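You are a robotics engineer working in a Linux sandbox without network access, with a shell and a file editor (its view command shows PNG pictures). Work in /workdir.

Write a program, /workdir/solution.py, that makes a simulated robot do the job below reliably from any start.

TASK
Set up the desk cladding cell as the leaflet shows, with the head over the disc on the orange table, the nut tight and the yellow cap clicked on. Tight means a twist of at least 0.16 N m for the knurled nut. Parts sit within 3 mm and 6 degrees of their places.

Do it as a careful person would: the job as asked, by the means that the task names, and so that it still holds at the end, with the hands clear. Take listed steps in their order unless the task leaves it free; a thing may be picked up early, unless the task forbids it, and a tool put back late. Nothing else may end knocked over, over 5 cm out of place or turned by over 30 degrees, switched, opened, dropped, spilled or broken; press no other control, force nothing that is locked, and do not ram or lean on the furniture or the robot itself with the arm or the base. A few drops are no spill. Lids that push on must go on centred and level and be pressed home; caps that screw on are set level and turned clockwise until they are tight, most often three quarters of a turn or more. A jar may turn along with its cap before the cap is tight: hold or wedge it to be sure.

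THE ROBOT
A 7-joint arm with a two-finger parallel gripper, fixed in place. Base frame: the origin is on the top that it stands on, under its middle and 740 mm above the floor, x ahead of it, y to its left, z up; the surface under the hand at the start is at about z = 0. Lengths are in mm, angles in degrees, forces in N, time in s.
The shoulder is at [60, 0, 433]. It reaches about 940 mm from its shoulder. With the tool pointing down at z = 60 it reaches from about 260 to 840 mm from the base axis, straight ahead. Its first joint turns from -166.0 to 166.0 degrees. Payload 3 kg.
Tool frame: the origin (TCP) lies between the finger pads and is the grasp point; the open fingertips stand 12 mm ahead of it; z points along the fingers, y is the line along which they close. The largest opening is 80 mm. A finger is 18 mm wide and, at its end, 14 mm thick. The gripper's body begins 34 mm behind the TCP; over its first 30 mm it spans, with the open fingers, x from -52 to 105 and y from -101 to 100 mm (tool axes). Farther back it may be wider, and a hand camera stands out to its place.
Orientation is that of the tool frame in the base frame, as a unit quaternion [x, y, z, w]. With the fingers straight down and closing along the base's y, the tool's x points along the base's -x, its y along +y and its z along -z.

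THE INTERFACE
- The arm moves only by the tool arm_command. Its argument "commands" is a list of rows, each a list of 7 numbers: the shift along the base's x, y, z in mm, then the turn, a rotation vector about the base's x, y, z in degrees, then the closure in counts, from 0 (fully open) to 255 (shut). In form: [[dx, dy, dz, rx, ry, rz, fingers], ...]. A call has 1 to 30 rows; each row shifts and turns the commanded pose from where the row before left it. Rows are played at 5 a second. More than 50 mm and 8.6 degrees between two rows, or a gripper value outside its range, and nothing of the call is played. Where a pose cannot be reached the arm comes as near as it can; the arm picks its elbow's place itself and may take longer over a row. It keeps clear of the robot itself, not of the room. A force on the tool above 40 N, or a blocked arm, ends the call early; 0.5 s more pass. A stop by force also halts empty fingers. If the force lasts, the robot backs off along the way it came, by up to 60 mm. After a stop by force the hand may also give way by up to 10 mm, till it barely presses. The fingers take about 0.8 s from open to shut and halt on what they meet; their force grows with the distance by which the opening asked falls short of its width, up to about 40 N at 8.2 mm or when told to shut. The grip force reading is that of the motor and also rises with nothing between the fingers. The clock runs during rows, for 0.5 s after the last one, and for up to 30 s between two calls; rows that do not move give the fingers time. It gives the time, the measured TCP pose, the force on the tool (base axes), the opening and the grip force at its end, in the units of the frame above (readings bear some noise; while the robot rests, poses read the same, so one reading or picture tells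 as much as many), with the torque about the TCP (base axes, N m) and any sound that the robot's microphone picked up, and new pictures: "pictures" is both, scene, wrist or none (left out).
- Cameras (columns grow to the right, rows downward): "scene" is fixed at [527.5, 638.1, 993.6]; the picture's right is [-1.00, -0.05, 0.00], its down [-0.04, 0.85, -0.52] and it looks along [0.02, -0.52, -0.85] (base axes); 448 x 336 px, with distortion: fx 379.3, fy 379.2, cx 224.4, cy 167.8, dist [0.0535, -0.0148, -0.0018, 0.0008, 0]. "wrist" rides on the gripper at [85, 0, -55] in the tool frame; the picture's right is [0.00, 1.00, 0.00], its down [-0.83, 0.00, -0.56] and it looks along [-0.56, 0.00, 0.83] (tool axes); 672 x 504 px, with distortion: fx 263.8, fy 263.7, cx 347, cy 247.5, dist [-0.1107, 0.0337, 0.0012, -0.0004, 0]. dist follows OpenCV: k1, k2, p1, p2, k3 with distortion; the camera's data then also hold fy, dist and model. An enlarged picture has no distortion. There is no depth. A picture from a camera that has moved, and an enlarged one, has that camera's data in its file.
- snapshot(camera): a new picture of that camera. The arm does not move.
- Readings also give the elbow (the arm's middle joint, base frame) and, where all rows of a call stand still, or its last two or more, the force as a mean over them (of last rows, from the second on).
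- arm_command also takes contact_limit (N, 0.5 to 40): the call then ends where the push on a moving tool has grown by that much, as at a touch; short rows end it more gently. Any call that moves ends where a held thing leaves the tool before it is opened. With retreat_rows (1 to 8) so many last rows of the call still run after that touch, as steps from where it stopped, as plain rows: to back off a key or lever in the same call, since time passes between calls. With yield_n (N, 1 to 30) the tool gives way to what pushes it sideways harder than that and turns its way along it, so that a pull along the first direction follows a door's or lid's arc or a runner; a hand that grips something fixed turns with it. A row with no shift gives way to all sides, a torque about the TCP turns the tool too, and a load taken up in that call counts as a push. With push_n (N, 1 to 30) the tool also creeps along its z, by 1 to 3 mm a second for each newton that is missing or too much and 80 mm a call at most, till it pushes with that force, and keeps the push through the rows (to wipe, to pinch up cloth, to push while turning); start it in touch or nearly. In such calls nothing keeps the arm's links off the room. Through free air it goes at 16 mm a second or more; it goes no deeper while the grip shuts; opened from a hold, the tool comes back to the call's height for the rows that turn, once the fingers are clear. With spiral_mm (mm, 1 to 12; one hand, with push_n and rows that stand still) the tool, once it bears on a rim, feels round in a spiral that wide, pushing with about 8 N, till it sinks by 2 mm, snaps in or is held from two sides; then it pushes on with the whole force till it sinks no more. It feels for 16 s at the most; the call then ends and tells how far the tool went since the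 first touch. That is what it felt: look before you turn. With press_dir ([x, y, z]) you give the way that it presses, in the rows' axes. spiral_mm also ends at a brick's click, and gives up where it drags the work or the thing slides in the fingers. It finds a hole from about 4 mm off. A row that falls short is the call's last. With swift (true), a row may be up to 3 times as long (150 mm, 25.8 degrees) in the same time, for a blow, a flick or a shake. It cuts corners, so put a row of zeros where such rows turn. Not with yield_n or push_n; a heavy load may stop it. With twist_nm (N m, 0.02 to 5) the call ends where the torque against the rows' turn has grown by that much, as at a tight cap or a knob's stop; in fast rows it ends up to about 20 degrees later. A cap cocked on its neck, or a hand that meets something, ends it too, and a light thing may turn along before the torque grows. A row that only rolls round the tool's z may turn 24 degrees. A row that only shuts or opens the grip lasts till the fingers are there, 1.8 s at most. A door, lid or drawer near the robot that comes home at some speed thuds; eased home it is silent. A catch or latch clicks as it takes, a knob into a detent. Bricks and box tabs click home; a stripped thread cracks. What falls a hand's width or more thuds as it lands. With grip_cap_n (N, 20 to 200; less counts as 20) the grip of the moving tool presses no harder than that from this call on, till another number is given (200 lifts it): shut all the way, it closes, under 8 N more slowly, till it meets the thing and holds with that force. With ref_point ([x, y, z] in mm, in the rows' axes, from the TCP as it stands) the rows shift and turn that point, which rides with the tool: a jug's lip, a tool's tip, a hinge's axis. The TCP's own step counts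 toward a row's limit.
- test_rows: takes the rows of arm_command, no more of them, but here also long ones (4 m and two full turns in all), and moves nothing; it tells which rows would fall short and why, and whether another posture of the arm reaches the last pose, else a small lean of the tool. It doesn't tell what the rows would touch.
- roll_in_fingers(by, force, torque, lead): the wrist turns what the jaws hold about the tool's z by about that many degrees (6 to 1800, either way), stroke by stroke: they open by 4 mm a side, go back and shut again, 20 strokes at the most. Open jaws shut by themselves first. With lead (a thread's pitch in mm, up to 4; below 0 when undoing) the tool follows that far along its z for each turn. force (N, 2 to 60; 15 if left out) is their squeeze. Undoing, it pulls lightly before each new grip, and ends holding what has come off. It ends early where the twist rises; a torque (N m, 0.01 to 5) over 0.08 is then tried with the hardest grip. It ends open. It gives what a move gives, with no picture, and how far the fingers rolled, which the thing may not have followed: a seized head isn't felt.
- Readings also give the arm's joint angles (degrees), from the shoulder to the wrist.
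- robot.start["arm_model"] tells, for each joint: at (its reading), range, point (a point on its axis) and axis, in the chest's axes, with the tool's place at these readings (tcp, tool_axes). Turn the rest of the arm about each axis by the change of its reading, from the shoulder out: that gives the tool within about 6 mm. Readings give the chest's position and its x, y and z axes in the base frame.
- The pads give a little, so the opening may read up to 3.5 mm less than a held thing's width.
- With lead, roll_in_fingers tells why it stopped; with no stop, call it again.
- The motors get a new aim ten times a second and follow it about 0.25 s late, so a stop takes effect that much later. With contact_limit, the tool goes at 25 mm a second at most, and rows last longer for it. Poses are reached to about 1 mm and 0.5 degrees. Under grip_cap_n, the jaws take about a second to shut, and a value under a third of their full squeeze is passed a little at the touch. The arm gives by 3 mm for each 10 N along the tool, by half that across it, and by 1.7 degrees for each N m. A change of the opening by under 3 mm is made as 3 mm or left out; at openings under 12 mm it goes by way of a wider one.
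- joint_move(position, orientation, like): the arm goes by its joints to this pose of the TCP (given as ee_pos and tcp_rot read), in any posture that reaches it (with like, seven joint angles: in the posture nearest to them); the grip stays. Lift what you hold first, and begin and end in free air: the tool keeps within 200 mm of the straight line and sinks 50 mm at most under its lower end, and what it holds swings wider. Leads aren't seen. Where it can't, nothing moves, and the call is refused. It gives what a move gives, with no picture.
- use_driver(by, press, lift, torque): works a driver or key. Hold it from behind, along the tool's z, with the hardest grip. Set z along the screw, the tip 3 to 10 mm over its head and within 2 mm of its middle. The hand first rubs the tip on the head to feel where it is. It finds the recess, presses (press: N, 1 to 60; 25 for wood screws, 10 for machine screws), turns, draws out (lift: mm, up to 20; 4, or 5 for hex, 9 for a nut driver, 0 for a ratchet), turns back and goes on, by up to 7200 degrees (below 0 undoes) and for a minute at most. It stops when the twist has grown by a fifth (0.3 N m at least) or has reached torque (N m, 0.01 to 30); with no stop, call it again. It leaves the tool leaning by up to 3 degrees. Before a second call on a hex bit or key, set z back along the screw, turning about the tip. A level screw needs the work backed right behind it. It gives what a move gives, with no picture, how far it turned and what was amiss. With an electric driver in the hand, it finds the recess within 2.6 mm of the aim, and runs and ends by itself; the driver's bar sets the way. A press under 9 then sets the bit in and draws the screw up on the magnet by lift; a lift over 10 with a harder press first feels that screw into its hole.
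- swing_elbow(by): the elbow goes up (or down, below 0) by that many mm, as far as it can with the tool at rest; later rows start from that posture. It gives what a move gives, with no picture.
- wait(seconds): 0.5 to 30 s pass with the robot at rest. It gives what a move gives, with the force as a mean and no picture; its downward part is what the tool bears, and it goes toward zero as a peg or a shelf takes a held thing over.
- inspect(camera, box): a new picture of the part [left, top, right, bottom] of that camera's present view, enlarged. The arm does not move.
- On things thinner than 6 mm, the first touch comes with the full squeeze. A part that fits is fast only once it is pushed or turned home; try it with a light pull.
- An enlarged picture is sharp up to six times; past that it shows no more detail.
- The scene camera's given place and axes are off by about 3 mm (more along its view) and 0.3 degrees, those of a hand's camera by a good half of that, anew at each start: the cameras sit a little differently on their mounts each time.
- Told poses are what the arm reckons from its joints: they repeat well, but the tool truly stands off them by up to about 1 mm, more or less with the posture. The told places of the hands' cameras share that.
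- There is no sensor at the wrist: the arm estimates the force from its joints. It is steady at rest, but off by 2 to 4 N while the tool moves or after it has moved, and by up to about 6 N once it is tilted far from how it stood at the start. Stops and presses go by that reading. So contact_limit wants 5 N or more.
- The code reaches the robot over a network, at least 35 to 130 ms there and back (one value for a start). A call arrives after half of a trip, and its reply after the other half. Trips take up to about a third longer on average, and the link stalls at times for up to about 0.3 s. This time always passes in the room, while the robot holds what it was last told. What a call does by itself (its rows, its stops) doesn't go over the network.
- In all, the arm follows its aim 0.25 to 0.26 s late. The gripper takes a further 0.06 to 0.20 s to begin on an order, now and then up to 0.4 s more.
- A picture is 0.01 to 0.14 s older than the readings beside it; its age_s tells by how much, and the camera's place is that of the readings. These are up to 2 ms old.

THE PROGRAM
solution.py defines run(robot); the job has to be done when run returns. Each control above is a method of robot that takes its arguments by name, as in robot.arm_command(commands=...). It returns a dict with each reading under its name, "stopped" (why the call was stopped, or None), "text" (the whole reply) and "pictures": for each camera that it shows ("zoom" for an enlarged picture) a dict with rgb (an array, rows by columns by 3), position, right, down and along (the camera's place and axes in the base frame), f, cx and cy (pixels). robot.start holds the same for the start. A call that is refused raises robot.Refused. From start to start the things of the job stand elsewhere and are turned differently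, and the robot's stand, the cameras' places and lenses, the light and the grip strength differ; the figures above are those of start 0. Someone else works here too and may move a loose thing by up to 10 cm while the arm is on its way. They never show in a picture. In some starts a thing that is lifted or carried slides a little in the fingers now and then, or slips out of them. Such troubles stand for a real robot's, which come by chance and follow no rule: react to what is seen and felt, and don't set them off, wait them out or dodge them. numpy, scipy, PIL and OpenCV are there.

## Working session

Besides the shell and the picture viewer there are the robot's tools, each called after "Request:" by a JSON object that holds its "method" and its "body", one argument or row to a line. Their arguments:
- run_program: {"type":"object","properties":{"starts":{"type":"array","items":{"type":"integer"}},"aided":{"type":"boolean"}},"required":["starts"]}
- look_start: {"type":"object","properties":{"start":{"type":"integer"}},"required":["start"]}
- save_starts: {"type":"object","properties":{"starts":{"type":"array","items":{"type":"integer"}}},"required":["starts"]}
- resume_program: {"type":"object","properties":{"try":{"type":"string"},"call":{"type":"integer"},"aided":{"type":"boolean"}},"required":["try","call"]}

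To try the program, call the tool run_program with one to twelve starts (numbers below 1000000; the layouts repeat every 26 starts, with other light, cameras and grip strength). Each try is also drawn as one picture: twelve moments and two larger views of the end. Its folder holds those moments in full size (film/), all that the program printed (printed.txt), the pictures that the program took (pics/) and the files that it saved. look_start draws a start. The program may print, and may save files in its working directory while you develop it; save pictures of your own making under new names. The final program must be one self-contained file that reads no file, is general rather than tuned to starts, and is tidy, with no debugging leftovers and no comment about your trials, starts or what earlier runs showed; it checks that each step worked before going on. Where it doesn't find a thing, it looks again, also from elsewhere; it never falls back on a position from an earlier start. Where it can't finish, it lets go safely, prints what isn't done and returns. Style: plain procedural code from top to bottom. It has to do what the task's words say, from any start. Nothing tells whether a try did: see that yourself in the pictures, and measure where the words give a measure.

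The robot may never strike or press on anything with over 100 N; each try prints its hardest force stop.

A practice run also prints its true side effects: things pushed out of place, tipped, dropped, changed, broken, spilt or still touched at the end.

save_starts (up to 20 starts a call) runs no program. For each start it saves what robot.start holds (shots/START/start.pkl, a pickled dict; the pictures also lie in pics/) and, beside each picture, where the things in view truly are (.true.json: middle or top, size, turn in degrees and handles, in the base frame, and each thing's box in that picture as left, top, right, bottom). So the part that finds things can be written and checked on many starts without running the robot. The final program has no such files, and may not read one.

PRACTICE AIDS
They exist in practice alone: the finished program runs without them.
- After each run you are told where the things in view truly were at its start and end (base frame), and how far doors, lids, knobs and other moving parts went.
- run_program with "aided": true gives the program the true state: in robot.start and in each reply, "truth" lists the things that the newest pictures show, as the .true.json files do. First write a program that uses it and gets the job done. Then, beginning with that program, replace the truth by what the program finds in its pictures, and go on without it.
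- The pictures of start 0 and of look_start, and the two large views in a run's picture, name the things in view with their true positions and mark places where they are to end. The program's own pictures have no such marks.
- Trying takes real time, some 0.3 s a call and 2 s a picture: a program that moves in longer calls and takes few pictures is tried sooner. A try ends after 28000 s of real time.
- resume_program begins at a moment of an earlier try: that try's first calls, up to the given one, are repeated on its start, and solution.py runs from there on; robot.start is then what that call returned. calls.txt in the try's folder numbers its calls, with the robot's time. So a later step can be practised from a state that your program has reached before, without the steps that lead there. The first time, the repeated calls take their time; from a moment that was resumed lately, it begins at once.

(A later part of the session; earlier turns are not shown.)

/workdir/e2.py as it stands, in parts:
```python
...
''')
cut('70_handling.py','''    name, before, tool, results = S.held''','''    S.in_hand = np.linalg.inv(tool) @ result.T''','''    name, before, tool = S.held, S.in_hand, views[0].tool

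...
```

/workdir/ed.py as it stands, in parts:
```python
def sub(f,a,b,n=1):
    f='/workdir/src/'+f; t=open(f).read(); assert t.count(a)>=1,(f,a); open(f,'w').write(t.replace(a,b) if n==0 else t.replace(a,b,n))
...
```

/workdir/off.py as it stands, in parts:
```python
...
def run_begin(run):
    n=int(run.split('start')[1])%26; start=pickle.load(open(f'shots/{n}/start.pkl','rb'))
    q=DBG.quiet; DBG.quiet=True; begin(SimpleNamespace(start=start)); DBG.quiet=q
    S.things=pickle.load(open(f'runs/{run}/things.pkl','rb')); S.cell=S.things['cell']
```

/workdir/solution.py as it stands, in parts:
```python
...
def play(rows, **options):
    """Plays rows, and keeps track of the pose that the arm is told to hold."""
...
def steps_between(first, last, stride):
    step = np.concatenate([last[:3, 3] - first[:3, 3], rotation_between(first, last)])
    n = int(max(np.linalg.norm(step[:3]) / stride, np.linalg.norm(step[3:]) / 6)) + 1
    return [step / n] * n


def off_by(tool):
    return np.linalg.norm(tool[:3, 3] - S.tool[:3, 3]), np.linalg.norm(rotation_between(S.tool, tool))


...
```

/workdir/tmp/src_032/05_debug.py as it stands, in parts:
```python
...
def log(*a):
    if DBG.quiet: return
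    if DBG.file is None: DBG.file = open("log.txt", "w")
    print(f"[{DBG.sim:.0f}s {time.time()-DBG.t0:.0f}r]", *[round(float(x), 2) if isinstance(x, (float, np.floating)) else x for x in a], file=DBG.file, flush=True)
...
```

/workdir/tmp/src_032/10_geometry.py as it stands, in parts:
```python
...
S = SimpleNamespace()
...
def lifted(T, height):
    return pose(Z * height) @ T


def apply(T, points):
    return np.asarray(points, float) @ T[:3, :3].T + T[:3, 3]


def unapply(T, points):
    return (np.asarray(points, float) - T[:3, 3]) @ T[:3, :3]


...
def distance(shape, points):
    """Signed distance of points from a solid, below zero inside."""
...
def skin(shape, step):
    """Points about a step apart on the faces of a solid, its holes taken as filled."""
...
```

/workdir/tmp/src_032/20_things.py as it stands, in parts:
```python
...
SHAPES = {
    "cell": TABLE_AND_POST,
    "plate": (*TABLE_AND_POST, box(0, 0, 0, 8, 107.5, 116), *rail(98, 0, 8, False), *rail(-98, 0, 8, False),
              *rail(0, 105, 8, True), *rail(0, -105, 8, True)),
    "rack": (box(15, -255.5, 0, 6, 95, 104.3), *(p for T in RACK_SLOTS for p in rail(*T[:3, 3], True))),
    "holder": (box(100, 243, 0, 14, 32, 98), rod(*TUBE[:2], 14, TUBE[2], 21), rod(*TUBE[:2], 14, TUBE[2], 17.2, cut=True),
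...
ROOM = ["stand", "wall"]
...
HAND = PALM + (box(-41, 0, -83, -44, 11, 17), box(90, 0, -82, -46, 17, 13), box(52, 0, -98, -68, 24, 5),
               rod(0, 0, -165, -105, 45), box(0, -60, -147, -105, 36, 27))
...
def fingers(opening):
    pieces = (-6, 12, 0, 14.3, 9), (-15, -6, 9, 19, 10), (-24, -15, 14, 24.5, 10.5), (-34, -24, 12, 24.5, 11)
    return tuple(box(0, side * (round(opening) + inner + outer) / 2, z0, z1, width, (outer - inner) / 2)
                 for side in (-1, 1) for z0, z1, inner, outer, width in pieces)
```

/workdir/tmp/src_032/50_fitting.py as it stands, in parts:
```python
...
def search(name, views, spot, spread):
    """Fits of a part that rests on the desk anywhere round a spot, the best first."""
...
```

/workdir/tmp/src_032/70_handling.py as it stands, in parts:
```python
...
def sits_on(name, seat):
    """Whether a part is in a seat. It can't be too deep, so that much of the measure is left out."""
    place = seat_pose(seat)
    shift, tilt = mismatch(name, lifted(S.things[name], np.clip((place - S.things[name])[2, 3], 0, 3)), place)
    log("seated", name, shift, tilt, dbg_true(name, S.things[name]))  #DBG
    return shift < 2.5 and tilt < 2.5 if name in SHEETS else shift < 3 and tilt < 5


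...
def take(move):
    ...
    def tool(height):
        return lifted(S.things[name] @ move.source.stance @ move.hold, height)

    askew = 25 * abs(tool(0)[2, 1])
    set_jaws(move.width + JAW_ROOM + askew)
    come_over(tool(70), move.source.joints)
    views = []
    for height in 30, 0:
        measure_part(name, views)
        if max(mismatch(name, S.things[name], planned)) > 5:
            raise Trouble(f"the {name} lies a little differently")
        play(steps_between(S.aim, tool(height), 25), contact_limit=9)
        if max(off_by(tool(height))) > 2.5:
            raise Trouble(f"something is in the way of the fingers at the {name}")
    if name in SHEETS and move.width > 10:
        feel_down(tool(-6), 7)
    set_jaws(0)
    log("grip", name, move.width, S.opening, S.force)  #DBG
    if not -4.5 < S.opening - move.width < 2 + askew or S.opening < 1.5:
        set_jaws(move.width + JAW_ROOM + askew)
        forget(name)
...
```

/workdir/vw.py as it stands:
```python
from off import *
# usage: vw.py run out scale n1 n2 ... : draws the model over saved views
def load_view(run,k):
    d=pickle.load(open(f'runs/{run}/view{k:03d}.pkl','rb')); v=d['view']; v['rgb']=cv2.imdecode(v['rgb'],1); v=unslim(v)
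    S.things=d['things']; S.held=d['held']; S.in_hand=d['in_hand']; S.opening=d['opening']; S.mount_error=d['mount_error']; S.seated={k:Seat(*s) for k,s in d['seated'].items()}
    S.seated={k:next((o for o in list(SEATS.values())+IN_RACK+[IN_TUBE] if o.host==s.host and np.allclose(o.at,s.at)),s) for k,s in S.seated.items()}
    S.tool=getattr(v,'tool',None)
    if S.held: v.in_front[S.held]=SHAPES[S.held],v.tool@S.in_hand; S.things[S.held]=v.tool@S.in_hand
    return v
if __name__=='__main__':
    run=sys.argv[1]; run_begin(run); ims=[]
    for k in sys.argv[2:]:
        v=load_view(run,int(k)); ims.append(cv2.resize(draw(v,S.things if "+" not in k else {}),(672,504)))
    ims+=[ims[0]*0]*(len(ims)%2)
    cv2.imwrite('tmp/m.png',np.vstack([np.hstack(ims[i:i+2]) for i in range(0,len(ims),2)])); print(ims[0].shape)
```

```bash
cd /workdir && python3 lg.py 032_start101 . 480:700 | cut -c1-190 | head -70; python3 lg.py '032_*' 'torque|twist' | cut -c1-200 | head -30
```

```text
== 032_start101
482 short [-0.4 0.16 -0.37] [-0.2 1.9 2.4]
482 short [-0.4 0.16 -0.37] [-0.2 1.9 2.4]
482 short [-0.4 0.16 -0.37] [-0.2 1.9 2.4]
486 part nozzle share 0.65 0.68 moved [-0.01 -0.01 -0.97] [0.43 -0.54 0.]
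486 seated nozzle 0.01 0.69 TRUE-EST [0.8 -0.5 1.7] tilt 1/0.7
486 plan body to nozzle final cost 0.46 0.23 0.23 grip [0. 0. 36.] leans [10 9] askew [0 0] drop 0.0
494 part body share 0.75 0.76 moved [-0.64 -0.6 -0.74] [0.62 -0.52 0.01]
496 part body share 0.71 0.66 moved [-0.04 -0.04 0.2] [0.08 -0.01 0.01]
500 grip body 43.8 43.6 [-1. 0.6 -0.7]
501 . [458.2 316.8 78.5] stopped in row 4: the held thing left the tool
501 TROUBLE the body slipped in the fingers
521 check lens 0.68 177.06
521 check cap 0.5 24.89
521 guess body [457.59 319.2 23.74] 0.65 234.14 TRUE-EST [-1.6 -0.2 0.3] tilt 0/0.4
521 plan body to nozzle final cost 0.46 0.23 0.23 grip [0. 0. 36.] leans [10 9] askew [0 0] drop 0.0
529 part body share 0.75 0.76 moved [-0.81 -0.89 0.09] [0.77 -0.47 -0.]
531 part body share 0.71 0.67 moved [0.12 0.12 -0.28] [0.07 0. -0.01]
535 grip body 43.8 43.4 [-0.5 2.5 -1.3]
542 host nozzle share 0.45 moved [-0.35 0.24 -0.26] [-0.01 -0.42 -0.01]
542 register nozzle 0.46 [-1.07 -0.66 0.01] [0.45 0.46 0.27 0.15]
542 held body share 0.61 4 moved [0.11 -0.07 -0.39] [0.12 1.41 -0.02] first 0.61 0.51 TRUE-EST [-0.5 -0.3 0.1] tilt 1/1.7
546 host nozzle share 0.48 moved [-0.21 0.08 -0.24] [-0.15 -1.11 0.01]
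546 register nozzle 0.46 [-1.31 -1.45 0.07] [0.41 0.46 0.2 0.22]
546 held body share 0.61 4 moved [-0.05 0.03 0.06] [-0.01 -0.34 0.] first 0.61 0.53 TRUE-EST [-0. 0.5 -0.4] tilt 1/0.5
552 short [0.91 -0.01 2.04] [-0.7 0.9 -0.8]
552 short [0.91 -0.01 2.04] [-0.7 0.9 -0.8]
552 short [0.91 -0.01 2.04] [-0.7 0.9 -0.8]
556 part body share 0.69 0.7 moved [0.36 -1.03 0.71] [-0.76 -0.21 -0.01]
556 seated body 1.32 0.79 TRUE-EST [-0.2 0.5 0.5] tilt 1/0.8
556 plan lens to body final cost 0.46 0.22 0.24 grip [0. 0. 27.] leans [9 10] askew [0 -1] drop 0.0
562 part lens share 0.75 0.77 moved [-0.09 -0.28 -0.05] [0.4 0.41 0.]
564 part lens share 0.72 0.71 moved [0.04 -0.06 0.29] [0.05 0.13 0.]
568 grip lens 36 35.3 [0.2 1.4 -1.4]
575 host body share 0.67 moved [-0.34 0.42 -0.21] [-0.38 -0.19 0.]
575 register body 0.51 [-1.12 -0.6 0.05] [0.5 0.51 0.23 0.18]
575 held lens share 0.54 4 moved [0.22 -0.04 -0.57] [-0.07 -0.69 0.01] first 0.54 0.44 TRUE-EST [-0.8 -0.2 -0.5] tilt 1/1.2
578 host body share 0.63 moved [0.22 -0.41 0.07] [-0.97 -0.52 -0.01]
578 register body 0.49 [-0.95 -0.69 0.07] [0.47 0.49 0.21 0.17]
578 held lens share 0.58 4 moved [-0.57 -0.03 0.29] [-0.05 -0.35 0.01] first 0.58 0.48 TRUE-EST [-0.2 -0.1 -0.4] tilt 1/0.5
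585 short [0.39 -0.1 1.69] [-0.1 1.7 0.6]
585 short [0.39 -0.1 1.69] [-0.1 1.7 0.6]
585 short [0.39 -0.1 1.69] [-0.1 1.7 0.6]
589 part lens share 0.76 0.78 moved [0.47 -0.5 1.02] [-0.77 -0.74 0.01]
589 seated lens 1.23 1.07 TRUE-EST [-0.3 0.5 -0.4] tilt 1/1.1
589 plan cap to lens final cost 1.7 0.0 1.7 grip [0. 0. 11.5] leans [0 1] askew [0 -1] drop 0.0
600 part cap share 0.89 0.91 moved [-0.59 0.04 -0.77] [-0.26 -0.32 -0.]
600 mark cap 0.0 False
603 part cap share 0.89 0.9 moved [0.11 0.08 0.24] [-0.15 -0.11 -0.]
603 mark cap 0.0 False
606 grip cap 19 18.4 [0.1 2.1 -0.2]
615 host lens share 0.71 moved [-0.13 0.19 -0.29] [-0.06 -0.35 0.03]
615 register lens 0.44 [-0.47 0.26 0.14] [0.44 0.41 0.27 0.19]
615 held cap share 0.74 1 moved [0.15 0.04 -0.13] [0.01 0.05 0.] first 0.74 0.72 TRUE-EST [-0.3 0.1 0.5] tilt 2/1.2
618 host lens share 0.69 moved [0.15 -0.19 0.26] [-0.71 -1. -0.]
618 register lens 0.43 [-0.5 0.49 0.2] [0.43 0.38 0.27 0.16]
618 held cap share 0.72 1 moved [0.03 0.02 -0.07] [0.01 -0.22 0.] first 0.72 0.71 TRUE-EST [0.3 0.2 0.4] tilt 1/0.4
623 short [0.11 0.04 -1.21] [-1.2 0.9 -0.6]
623 short [0.11 0.04 -1.21] [-1.2 0.9 -0.6]
623 short [0.11 0.04 -1.21] [-1.2 0.9 -0.6]
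625 . [407.0 0.5 232.5] heard: snap
629 seated cap 0.0 0.0 TRUE-EST [0. 1. 0.6] tilt 1/0.0
629 plan panel 1 to plate final cost 3.13 0.97 0.0 grip [40. 0. 121.] leans [0 0] askew [0 0] drop 0.0
640 part panel 1 share 0.66 0.8 moved [0.56 0.56 -0.] [-0.02 0.02 -0.04]
642 part panel 1 share 0.67 0.81 moved [-0.07 -0.06 -0.01] [-0.02 0.02 0.02]
646 grip panel 1 4 3.8 [-0.1 2.4 -1.2]
657 host plate share 0.66 moved [-0.42 0.3 -0.17] [-0.1 -0.25 0.]
657 register plate 0.64 [-0.64 0.28 0.07] [0.64 0.63 0.48 0.32]
657 held panel 1 share 0.73 4 moved [-4.13 -0.32 4.56] [0.34 -3.89 0.19] first 0.34 0.17 TRUE-EST [0.2 0.9 0.2] tilt 4/4.0
657 TROUBLE the panel 1 has slid in the fingers
== 032_start100
405 . [511.9 367.5 161.7] fingers rolled: 260.0 strokes: 4 stopped: the twist at the wrist rose to the torque asked for
418 . [511.8 367.7 161.5] fingers rolled: 22.0 strokes: 2 stopped: the twist at the wrist rose to the torque asked for
== 032_start101
428 . [463.9 -57.0 159.8] fingers rolled: 22.0 strokes: 2 stopped: the twist at the wrist rose to the torque asked for
443 . [464.5 -57.2 159.7] fingers rolled: 47.0 strokes: 2 stopped: the twist at the wrist rose to the torque asked for
== 032_start102
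366 . [534.5 14.5 160.4] fingers rolled: 42.0 strokes: 2 stopped: the twist at the wrist rose to the torque asked for
== 032_start103
466 . [605.8 83.9 163.4] fingers rolled: 229.0 strokes: 4 stopped: the twist at the wrist rose to the torque asked for
== 032_start104
441 . [535.0 14.9 159.9] fingers rolled: 286.0 strokes: 4 stopped: the twist at the wrist rose to the torque asked for
455 . [535.3 14.6 160.0] fingers rolled: 22.0 strokes: 2 stopped: the twist at the wrist rose to the torque asked for
== 032_start105
386 . [368.8 288.0 156.9] fingers rolled: 311.0 strokes: 4 stopped: the twist at the wrist rose to the torque asked for
399 . [368.6 287.8 156.9] fingers rolled: 22.0 strokes: 2 stopped: the twist at the wrist rose to the torque asked for
== 032_start106
433 . [287.3 -368.6 158.7] fingers rolled: 260.0 strokes: 4 stopped: the twist at the wrist rose to the torque asked for
446 . [287.3 -369.0 158.6] fingers rolled: 22.0 strokes: 2 stopped: the twist at the wrist rose to the torque asked for
== 032_start107
433 . [436.8 -318.3 162.7] fingers rolled: 234.0 strokes: 4 stopped: the twist at the wrist rose to the torque asked for
== 032_start108
412 . [368.0 387.8 162.9] fingers rolled: 61.0 strokes: 3 stopped: the twist at the wrist rose to the torque asked for
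424 . [368.3 388.1 162.8] fingers rolled: 2.0 strokes: 2 stopped: the twist at the wrist rose to the torque asked for
== 032_start109
530 . [368.0 287.5 158.1] fingers rolled: 42.0 strokes: 2 stopped: the twist at the wrist rose to the torque asked for
== 032_start110
480 . [569.8 49.7 159.0] fingers rolled: 234.0 strokes: 4 stopped: the twist at the wrist rose to the torque asked for
495 . [569.5 49.8 158.7] fingers rolled: 50.0 strokes: 2 stopped: the twist at the wrist rose to the torque asked for
== 032_start111
```

```bash
cd /workdir && python3 lg.py '032_*' 'force on|N;|exceed|blocked|backed' | cut -c1-220 | grep -v '^==' | head; python3 lg.py 032_start100 . 750:830 | cut -c1-200 | head -50; python3 lg.py 032_start104 . 860:930 | cut -c1-200 | head -50
```

```text
198 . [429.0 116.9 20.8] stopped in row 2: the force on the tool passed its limit at 40 N (the readings are from after the stop)
153 . [420.7 13.9 58.0] the tool went since the first touch: [-0.7 0.4 -0.1] stopped in row 5: the force on the tool passed its limit at 40 N (the readings are from after the stop)
== 032_start100
750 grip panel 3 4 8.8 [-3.6 -1.5 0.8]
756 host plate share 0.52 moved [1.68 -0.27 0.35] [0.2 0.13 -0.08]
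756 register plate 0.72 [-0.08 -0.24 0.96] [0.72 0.72 0.52 0.45]
756 held panel 3 share 0.68 4 moved [0.7 -0.35 2.14] [0.22 0.16 0.05] first 0.68 0.92 TRUE-EST [0.3 0.9 0.4] tilt 0/0.1
760 host plate share 0.54 moved [-0.21 -0. -0.56] [-0.14 0.25 0.06]
760 register plate 0.72 [0.12 -0.41 1.04] [0.72 0.72 0.49 0.43]
760 held panel 3 share 0.65 4 moved [-0.23 -0.03 0.23] [0.03 -0.01 0.02] first 0.65 0.68 TRUE-EST [0.6 0. 0.3] tilt 0/0.1
766 corner [5.1 5.1 4.6 4.6 4.1 4.1]
776 short [-0.27 0.66 0.4] [0.3 0.8 3.2]
776 short [-0.27 0.66 0.4] [0.3 0.8 3.2]
776 short [-0.27 0.66 0.4] [0.3 0.8 3.2]
782 host plate share 0.6 moved [-0.12 0.14 0.77] [0.13 -0.15 -0.03]
782 register plate 0.68 [0.16 0.16 1.14] [0.68 0.68 0.45 0.45]
782 at seat panel 3 plate [0.41 0.66 0.6 0.66] [-0.24 1.98 -0.68] [-2.78 0.15 0.13]
782 seated panel 3 2.0 2.79 TRUE-EST [-0.7 -0.4 0.8] tilt 2/2.8
782 TROUBLE the panel 3 does not sit right
787 plan panel 3 to plate final cost 0.51 0.51 0.0 grip [0. 0. 107.] leans [2 0] askew [-2 0] drop 0.0
794 part panel 3 share 0.62 0.84 moved [-0.37 0.05 -0.03] [0. 0.45 -0.13]
797 part panel 3 share 0.63 0.84 moved [0.09 0.04 -0.01] [-0. 0. 0.02]
800 grip panel 3 4 4.4 [4.8 0. -1.5]
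806 host plate share 0.48 moved [0.31 -0.02 -0.81] [0.28 0.31 -0.03]
806 register plate 0.74 [-0.13 -0.66 0.52] [0.74 0.74 0.5 0.46]
806 held panel 3 share 0.72 4 moved [0.34 -0.12 -0.05] [0.16 0.15 -0.08] first 0.72 0.9 TRUE-EST [0.1 -0.3 0.6] tilt 0/0.3
811 host plate share 0.47 moved [0.01 0.03 0.45] [0.13 0.14 0.05]
811 register plate 0.75 [-0.05 -0.37 1.28] [0.75 0.75 0.49 0.42]
811 held panel 3 share 0.78 4 moved [-0.29 0.11 -0.66] [-0.14 -0.15 0.09] first 0.78 0.91 TRUE-EST [-0.2 -0.1 0.6] tilt 0/0.4
816 corner [5.1 5.1 4.6 4.6 4.1 4.1]
826 short [0.38 0.86 -0.26] [-1.4 0.5 0.3]
826 short [0.38 0.86 -0.26] [-1.4 0.5 0.3]
826 short [0.38 0.86 -0.26] [-1.4 0.5 0.3]
== 032_start104
861 part panel 2 share 0.37 0.49 moved [0.06 0.08 0.] [-0.74 0.73 -0.26]
863 part panel 2 share 0.39 0.61 moved [-0.01 0.01 0.] [-0.03 0.03 -0.01]
866 grip panel 2 4 3.8 [2.8 2.2 2.2]
876 host plate share 0.47 moved [-0.06 -0.14 -0.53] [0.27 -0.05 -0.28]
876 register plate 0.57 [0.06 -0.11 -1.47] [0.57 0.57 0.35 0.3]
876 held panel 2 share 0.43 4 moved [0.4 -0.2 0.86] [0.03 0.35 0.31] first 0.43 0.66 TRUE-EST [0.5 1.3 0.6] tilt 0/0.5
880 host plate share 0.49 moved [0.08 -0.08 0.34] [0.03 -0.22 -0.04]
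880 register plate 0.55 [-0.03 0.39 -1.15] [0.55 0.55 0.32 0.28]
880 held panel 2 share 0.48 4 moved [-0.43 0.18 -0.35] [-0.31 -0.08 0.04] first 0.48 0.67 TRUE-EST [0.5 0.6 0.5] tilt 0/0.4
885 corner [4.7 5.1 4.2 4.6 4.1 4.1]
894 short [-0.76 -1.74 -0.24] [0.8 -1.1 2.6]
894 short [-0.76 -1.74 -0.24] [0.8 -1.1 2.6]
894 short [-0.76 -1.74 -0.24] [0.8 -1.1 2.6]
900 host plate share 0.56 moved [0.54 0.28 0.43] [0.14 -0.12 0.26]
900 register plate 0.53 [0.2 0.66 -0.51] [0.53 0.53 0.27 0.26]
900 at seat panel 2 plate [0.41 0.72 0.72 0.46] [-0.63 2.52 0.07] [-2.17 -0.21 0.23]
900 seated panel 2 2.6 2.19 TRUE-EST [-0.6 -0.7 0.2] tilt 2/2.2
900 TROUBLE the panel 2 does not sit right
904 plan panel 2 to plate final cost 1.41 0.65 0.0 grip [-10. 0. 116.] leans [3 0] askew [-3 0] drop 0.0
910 part panel 2 share 0.42 0.51 moved [0.12 -0.09 0.01] [0.14 0.14 -0.09]
912 part panel 2 share 0.42 0.55 moved [0.02 0.04 -0.] [0. -0. -0.11]
915 grip panel 2 4 4.2 [4.3 -3.7 -0.9]
922 host plate share 0.54 moved [-0.51 0.19 -0.89] [0.11 0.1 -0.04]
922 register plate 0.58 [-0.17 -0.26 -1.59] [0.58 0.58 0.39 0.35]
922 held panel 2 share 0.5 4 moved [-0.39 0.28 0.64] [0.18 -0.06 -0.36] first 0.5 0.81 TRUE-EST [-0.9 -1.3 0.7] tilt 0/0.2
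926 host plate share 0.52 moved [0.03 -0.04 0.15] [0.17 0.09 -0.05]
926 register plate 0.56 [-0.14 0.06 -1.08] [0.56 0.56 0.31 0.33]
926 held panel 2 share 0.44 4 moved [-0.7 0.3 -0.32] [-0.2 -0.05 -0.08] first 0.44 0.57 TRUE-EST [-0.9 -2. -0.2] tilt 0/0.1
```

```bash
cd /workdir && python3 lg.py 032_start111 . 90:190 | cut -c1-200 | head -50; python3 lg.py 032_start108 . 425:560 | cut -c1-200 | head -60
```

```text
== 032_start111
91 part block share 0.83 0.84 moved [-0.01 -0.08 -0.02] [-0.03 -0.35 0.01]
91 mark block 0.87 True
95 grip block 44 43.9 [1.1 -1.2 1.8]
105 host cell share 0.83 moved [0.19 -0.47 0.11] [0.12 0.08 0.06]
105 register cell 0.85 [0.32 -0.17 1.13] [0.85 0.85 0.52 0.3]
105 held block share 0.76 1 moved [-0.1 -0.11 -0.36] [0.18 -0.12 0.] first 0.76 0.71 TRUE-EST [-0.5 -1. 1.] tilt 1/0.4
108 host cell share 0.82 moved [-0.16 0.02 -0.09] [0.14 0.1 -0.]
108 register cell 0.78 [0.32 -0.2 0.71] [0.78 0.78 0.43 0.4]
108 held block share 0.77 1 moved [0.05 -0.02 -0.02] [0.1 0.04 0.05] first 0.77 0.74 TRUE-EST [0.3 -0.4 0.6] tilt 1/0.2
113 short [0.15 -0.21 4.1] [0.4 -1.6 -3.3]
114 short [0.6 0.99 2.8] [-1.9 -4. 4.5]
114 short [0.6 0.99 2.8] [-1.9 -4. 4.5]
118 part block share 0.78 0.79 moved [0.2 0.3 1.91] [-5.4 -0.09 0.04]
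118 mark block 0.7 True
118 seated block 1.94 5.4 TRUE-EST [-0.2 -0.2 1.1] tilt 6/5.4
118 TROUBLE the block does not sit right
121 register cell 0.71 [0.34 -0.02 1.15] [0.71 0.7 0.36 0.36]
121 at seat block cell [0.78 0.8 0.79 0.76] [0.15 -0.06 1.67] [5.12 0.64 0.04]
121 mark block 0.74 True
121 seated block 1.68 5.16 TRUE-EST [0.2 0. 1.4] tilt 6/5.2
128 closer block [591.96 287.91 49.98] views 38 3 [(0.68 264) (0.68 262) (0.68 264)]
128 mark block 0.64 True
128 found block [591.71 287.76 52.32] TRUE-EST [0.3 0.2 0.7] tilt 6/5.2
128 plan block to cell final cost 0.11 0.11 0.0 grip [0. 0. 18.] leans [5 0] askew [-1 0] drop 0.0
142 part block share 0.81 0.82 moved [0.34 0.46 -0.37] [-0.82 -1.07 -0.15]
142 mark block 0.73 True
144 part block share 0.79 0.77 moved [0.17 0.02 0.27] [0.11 -0.25 -0.01]
144 mark block 0.73 True
147 grip block 44 43.9 [-0.8 -3.6 -0.4]
150 host cell share 0.78 moved [-0.01 0.14 -0.16] [0.14 0. -0.08]
150 register cell 0.82 [0.22 -0.13 0.82] [0.82 0.82 0.42 0.45]
150 held block share 0.75 1 moved [-0.18 -0.06 -0.02] [0. -0.12 0.07] first 0.75 0.72 TRUE-EST [0.4 -1. 0.7] tilt 0/0.2
152 host cell share 0.8 moved [0.05 -0.03 0.06] [0.16 -0. -0.]
152 register cell 0.78 [0.17 -0.24 0.49] [0.78 0.78 0.48 0.44]
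152 held block share 0.77 1 moved [0.13 -0.01 -0.09] [-0.02 0.09 0.01] first 0.77 0.77 TRUE-EST [-0.4 -0.9 0.8] tilt 0/0.1
158 short [0.07 -0.38 5.2] [-0.6 -0.5 -2.3]
159 short [-0.33 0.28 4.2] [1.9 -2.8 -4.3]
164 . [591.7 289.2 58.1] the tool went since the first touch: [-0.3 0.9 -5.2] stopped in row 5: it sank and bears again or is held from two sides
164 short [-0.23 1.93 -0.69] [2.5 -2.3 -1.6]
168 part block share 0.81 0.83 moved [-0.38 0.95 -0.44] [0.38 -0.14 0.2]
168 mark block 0.77 True
168 seated block 1.02 0.45 TRUE-EST [0.4 -0.9 0.6] tilt 0/0.4
168 plan collar to cell final cost 0.93 0.29 0.64 grip [0. 0. 19.] leans [0 0] askew [0 0] drop 6.4
177 part collar share 0.76 0.77 moved [-0.83 0.01 -2.02] [-0.89 1.1 0.]
179 part collar share 0.73 0.71 moved [-0.14 -0.05 0.17] [-0.13 0.07 0.01]
182 grip collar 34 33.3 [0.7 -3.1 0.9]
190 host cell share 0.76 moved [-0.43 0.06 0.37] [0.03 -0.07 0.09]
190 register cell 0.75 [0.52 0.41 -0.33] [0.75 0.75 0.3 0.27]
190 held collar share 0.59 4 moved [1.31 -0.07 -1.59] [0.02 1.03 -0.] first 0.59 0.47 TRUE-EST [0.2 0.1 0.7] tilt 1/1.0
== 032_start108
427 seated nut 0.07 0.0 TRUE-EST [-1. -0.4 0.7] tilt 0/0.0
427 push nozzle [412.3 620.11 33.43] [309.91 647.55 33.43] tight [165. 100. 90. -0.12 12.59 -0.75 0. 19.58] [0.28 0.14]
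442 part nozzle share 0.75 0.77 moved [0.02 -0.23 -0.3] [-0.12 -0.05 0.15]
450 TROUBLE the arm stopped 26 mm short: stopped in row 5: TOUCH
453 register holder 0.61 [-0.62 0.4 -0.23] [0.6 0.61 0.3 0.29]
453 at seat nozzle holder [0.22 0.2 0.23 0.24] [-0.48 -0.07 0.54] [0.2 0.04 -0.]
462 closer nozzle [411.48 662.75 59.31] views 62 3 []
487 check body 0.68 177.66
487 check lens 0.68 264.32
487 check cap 0.53 52.63
487 guess nozzle [307.31 648.96 11.29] 0.63 187.76 TRUE-EST [-1.3 -1. 1.7] tilt 78/77.3
487 novelties [(array([307. 683.]) 0.414) (array([297. 641.]) 0.398) (array([323. 401.]) 0.179) (array([435. 383.]) 0.163) (array([377. 669.]) 0.156) (array([321. 305.]) 0.15)]
510 closer nozzle [307.19 682.54 20.] views 71 3 [(0.65 171) (0.65 169) (0.65 168)]
510 found nozzle [307.01 648.98 13.63] TRUE-EST [-1. -1. -0.6] tilt 78/77.4
510 plan nozzle to None stopover cost 20.42 6.97 1.01 grip [0. 0. 60.] leans [53 28] askew [0 0] drop 0.0
531 part nozzle share 0.64 0.65 moved [-0.89 0.63 -0.2] [-0.16 0.02 0.01]
533 part nozzle share 0.64 0.65 moved [0.02 -0.03 -0.07] [-0.25 0.04 0.]
536 grip nozzle 32.0 30.8 [1.5 1.7 -0.3]
543 held nozzle share 0.62 1 moved [-0.03 0.02 -0.2] [-0.02 0.09 0.02] first 0.62 0.81 TRUE-EST [-0. -0.1 0.3] tilt 102/102.0
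546 held nozzle share 0.62 1 moved [0.1 -0.06 -0.08] [-0.01 0.03 0.01] first 0.62 0.79 TRUE-EST [0.1 -0.6 0.3] tilt 102/102.0
550 short [-0.28 -0.05 -1.11] [0.1 2. 1.6]
550 short [-0.28 -0.05 -1.11] [0.1 2. 1.6]
550 short [-0.28 -0.05 -1.11] [0.1 2. 1.6]
554 part nozzle share 0.29 0.29 moved [0.64 -1.33 -12.] [0.15 -0.05 -2.63]
554 TROUBLE the nozzle is not where it was
```

```bash
cd /workdir && python3 lg.py 032_start101 . -v 180:205 | cut -c1-210 | head -30; python3 lg.py 032_start104 . -v 143:160 | cut -c1-210 | head -30; python3 - <<'E'
import glob,re,collections,numpy as np
d=collections.defaultdict(list)
for f in glob.glob('runs/0[23][0-9]_*/log.txt'):
    for l in open(f):
        m=re.search(r'\] seated (\w+)(?: \d)? ([\d.]+) ([\d.]+)',l)
        if m: d[m[1]].append((float(m[2]),float(m[3])))
for k,v in d.items():
    v=np.array(v); print(k,len(v),np.sort(v[:,0])[-6:],np.sort(v[:,1])[-6:])
E
```

```text
== 032_start101
182 . [351.2 -55.9 59.1] F [0.2 1.5 -5.0] op 56.0 24.2 q [4 34 -22 161 -41 -18 -20] stopped in row 6: TOUCH
182 truth small die block [351.0 -56.0 50.0] yaw -135.0 tilt 0
182 short [0.2 0.68 -0.31] [0.2 1.5 -5.]
182 short [0.2 0.68 -0.31] [0.2 1.5 -5.]
182 . [351.3 -55.9 59.2] F [0.6 1.5 -4.3] op 56.0 24.2 q [4 34 -22 161 -41 -18 -20]
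184 . [351.3 -55.8 59.2] F [0.5 1.1 -1.1] op 67.9 0.1 q [4 34 -22 161 -41 -17 -20]
185 . [351.3 -55.3 119.2] F [0.8 1.5 -1.2] op 67.9 0.1 q [-12 16 -10 167 -46 -3 -20]
185 view 40
185 part block share 0.78 0.79 moved [0.1 0.72 -0.48] [0.32 -0.04 0.13]
185 mark block 0.72 True
185 seated block 0.73 0.35 TRUE-EST [0. 0. 0.5] tilt 0/0.3
185 plan collar to cell final cost 0.64 0.0 0.64 grip [0. 0. 19.] leans [0 0] askew [0 0] drop 6.4
188 . [351.5 -55.4 118.9] F [0.8 1.5 -1.2] op 44.8 0.0 q [-13 16 -10 166 -46 -3 -20]
188 climbing
188 travel 1 1 to [429.76 116.62 91.75] q [18. 26. -0. 153. -0. 1. -69.]
191 . [404.6 -23.2 168.5] F [-1.4 1.9 -1.1] op 44.8 0.0 q [-4 8 -9 167 -37 -4 -37]
192 . [429.3 53.7 124.2] F [-0.5 0.8 -1.9] op 44.8 0.1 q [9 19 -5 159 -21 -1 -50]
193 . [430.1 116.6 91.7] F [0.1 2.1 -1.4] op 44.8 0.0 q [18 26 0 153 1 1 -70]
193 view 41
193 part collar share 0.74 0.76 moved [-0.44 0.19 -1.68] [1.12 -0.07 0.01]
196 . [429.4 117.1 50.2] F [1.2 2.3 -0.5] op 44.8 0.2 q [15 35 2 150 0 -5 -71]
196 view 42
196 part collar share 0.75 0.75 moved [0.02 0.25 -0.12] [0.2 -0.27 -0.02]
198 . [429.0 116.9 20.8] F [-0.3 0.2 -1.7] op 44.8 0.1 q [15 41 2 147 0 -9 -70] stopped in row 2: the force on the tool passed its limit at 40 N (the readings are from after the stop)
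199 . [429.1 117.0 20.7] F [-0.2 0.2 -1.7] op 32.8 23.3 q [15 41 2 147 0 -9 -70]
199 grip collar 34 32.8 [-0.2 0.2 -1.7]
200 . [428.6 116.8 60.5] F [-1.1 1.4 -1.2] op 32.8 24.5 q [15 33 2 151 0 -5 -70]
200 truth height collar [428.0 116.0 51.0] yaw 166.0 tilt 0
200 travel 1 0 to [464.2 -57.14 230.69] q [-8. -0. 0. 155. 0. 25. -38.]
== 032_start104
153 . [420.7 13.9 58.0] F [1.9 -0.5 -3.3] op 56.0 31.4 q [-11 35 8 157 -7 -17 -44] the tool went since the first touch: [-0.7 0.4 -0.1] stopped in row 5: the force on the tool passed its limit at 40 N
153 truth small die block [421.0 14.0 50.0] yaw 45.0 tilt 0
153 short [0.03 0.24 0.46] [1.9 -0.5 -3.3]
154 . [420.8 13.6 57.8] F [1.4 0.7 -3.4] op 56.0 31.7 q [-11 35 8 157 -7 -17 -44]
156 . [420.9 13.6 57.8] F [0.2 0.0 0.6] op 68.0 0.0 q [-11 35 7 157 -7 -17 -44]
157 . [421.3 13.7 117.7] F [0.1 -0.2 1.3] op 68.0 0.0 q [-18 21 14 162 -10 -8 -41]
157 view 39
157 part block share 0.78 0.79 moved [0.15 -0.32 -0.71] [0.01 0.01 -0.04]
157 mark block 0.72 True
157 seated block 0.36 0.04 TRUE-EST [-1. -0.3 1.3] tilt 0/0.0
157 plan collar to cell final cost 0.67 0.03 0.64 grip [0. 0. 19.] leans [1 0] askew [1 0] drop 6.4
160 . [421.4 13.6 117.5] F [0.1 -0.4 1.4] op 44.8 0.0 q [-18 21 14 162 -10 -8 -41]
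160 climbing
160 travel 1 1 to [670.04 -108.54 92.39] q [-10. 44. -0. 109. -1. 26. -9.]
disc 51 [1.11 1.2  1.21 1.25 1.26 1.56] [1.24 1.25 1.33 1.4  1.51 1.53]
block 54 [1.68 1.94 1.95 2.08 3.07 5.  ] [1.53 2.05 2.99 5.16 5.4  5.4 ]
collar 47 [0.95 1.01 1.08 1.17 1.18 1.25] [1.12 1.18 1.21 1.24 1.29 1.48]
arm 46 [1.11 1.12 1.28 1.37 1.51 1.58] [1.93 1.93 1.96 1.97 2.07 2.12]
nut 45 [0.21 0.21 0.21 0.21 0.27 0.3 ] [0. 0. 0. 0. 0. 0.]
nozzle 58 [1.51 1.62 1.65 1.81 1.82 2.38] [1.47 1.68 1.74 1.78 1.82 1.93]
body 45 [1.5  1.71 1.89 1.96 2.03 2.26] [1.42 1.47 1.53 1.56 1.74 1.75]
lens 45 [1.18 1.19 1.22 1.23 1.36 1.45] [1.27 1.3  1.31 1.39 1.42 1.47]
cap 45 [0. 0. 0. 0. 0. 0.] [0. 0. 0. 0. 0. 0.]
panel 145 [3.46 3.56 3.83 4.   4.07 5.13] [2.79 2.87 2.89 3.09 3.26 3.68]
guard 102 [ 8.96  9.52  9.98 11.23 13.23 15.52] [5.21 5.3  6.13 6.72 6.9  7.15]
```

```bash
cd /workdir && cat > t55.py <<'E'
from vw import *
run='032_start101'; run_begin(run); v=load_view(run,42)
q=np.radians([15,41,2,147,0,-9,-70]); T=lifted(v.tool,20.8-v.tool[2,3])
for n,P in S.things.items():
    if n in ROOM: continue
    pts=apply(P,skin(SHAPES[n],2)); loc=unapply(T,pts)
    d=distance(HAND,loc); f=distance(fingers(45),loc)
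    if min(d.min(),f.min())<25: print(n,'hand',d.min().round(1),loc[d.argmin()].round(),'fingers',f.min().round(1),loc[f.argmin()].round())
E
python3 t55.py; python3 vw.py 032_start101 41 42
```

```text
cell hand 20.7 [107. -11. -25.] fingers 43.7 [ 53.  24. -24.]
plate hand 20.7 [107. -11. -25.] fingers 0.7 [ 9. 23. 13.]
arm hand 33.7 [-22. -57.  -0.] fingers 19.9 [-25. -54.  -0.]
disc hand 8.6 [107.   9. -37.] fingers 81.2 [ 91.  20. -35.]
collar hand 34.7 [  2. -17.   1.] fingers 5.4 [ 1. 17.  1.]
(504, 672, 3)
```

View /workdir/tmp/m.png

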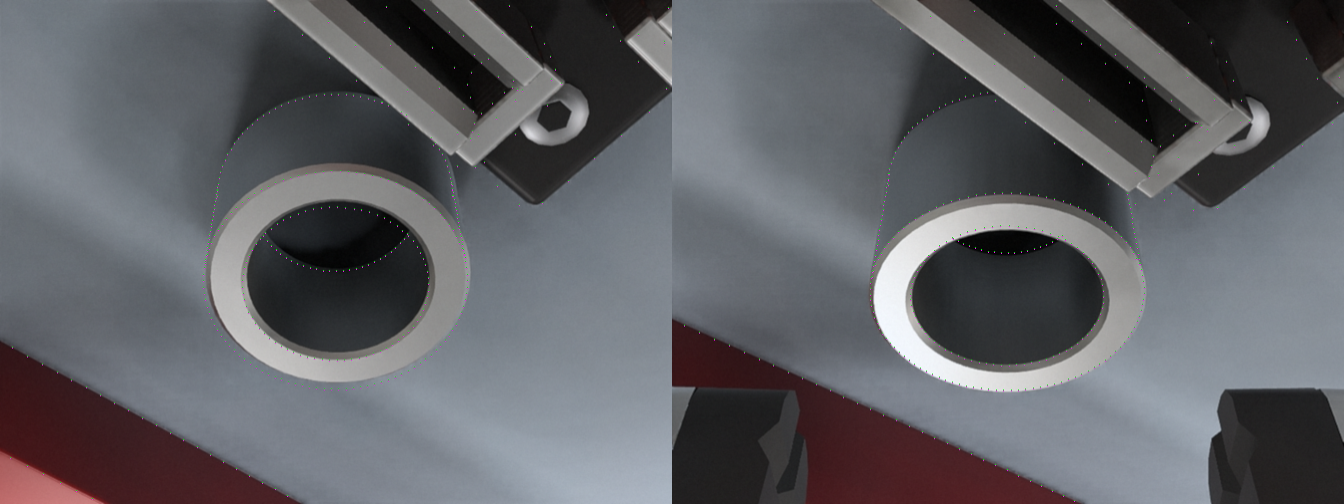

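```bash
cd /workdir && cat > tmp/e1.py <<'E'
from ed import *
sub('70_handling.py','''        play(steps_between(S.aim, tool(height), 25), contact_limit=9)
        if max(off_by(tool(height))) > 2.5:''','''        goal = tool(max(height, min((planned - S.things[name])[2, 3], 2)))
        play(steps_between(S.aim, goal, 25), contact_limit=9)
        if max(off_by(goal)) > 2.5:''')
sub('70_handling.py','else shift < 3 and tilt < 5','else shift < 3 and tilt < 4')
E
PYTHONPATH=. python3 tmp/e1.py && cat build.py && python3 build.py final && wc solution.py && grep -n "DBG\|dbg_\|log(\|pickle\|open(\|sys\.\|time\." solution.py | grep -v "np.log(" ; python3 -m pyflakes solution.py 2>&1 | head; awk '{ if (length($0)>135) c++ } END {print c+0, "long lines"}' solution.py; grep -n "#" solution.py | cut -c1-170
```

```text
import sys,glob,re
final='final' in sys.argv
extra=[a for a in sys.argv[1:] if a.endswith('.py')]
fs=sorted(f for f in glob.glob('/workdir/src/[1-9]*.py'))
if not final: fs.insert(1,'/workdir/src/05_debug.py')
t=''.join(open(f).read() for f in fs+extra)
if final: t=''.join(l for l in t.splitlines(True) if '#DBG' not in l)
open('/workdir/solution.py','w').write(t.rstrip()+'\n')
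if not final and not extra: open('/workdir/sol.py','w').write(t)
 1832 12188 91980 solution.py
python3.13: No module named pyflakes
0 long lines
30:# ---------------------------------------------------------------- poses and solids
203:# ---------------------------------------------------------------- the kit and the robot's hand
204:# The cell's frame: origin under the middle of its plate, x toward the post's side, y toward the disc's.
250:# The hollows by which one end of a part is told from the other.
255:# The ways a part can rest on the desk, as rotation vectors; upright comes first.
264:# Bounds of redness, blueness and brightness against the picture's own, in logarithms.
273:# Where the pads' middle may hold a part: x, y, z, the turn of the jaws from the part's y, their width, and a cost.
274:# A rough grip serves only to set the part aside.
297:# Where along its length the fingertips may take a guard that has fallen flat, by its long edges.
300:# Seats: the thing that takes a part, the part's pose on it, how far it goes in, and from how high it may be let go.
312:# The arm sags in its play and the nut drags it round; the head's parts make up for that within their own play.
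334:# ---------------------------------------------------------------- the arm's joints
411:# ---------------------------------------------------------------- room to move
476:# ---------------------------------------------------------------- moving
632:# ---------------------------------------------------------------- pictures
734:# ---------------------------------------------------------------- fitting solids to pictures
893:# ---------------------------------------------------------------- searching
1104:# ---------------------------------------------------------------- choosing grasps
1298:# ---------------------------------------------------------------- measuring close up
1393:# ---------------------------------------------------------------- taking and putting
1604:# ---------------------------------------------------------------- looking round
1745:# ---------------------------------------------------------------- the job
```

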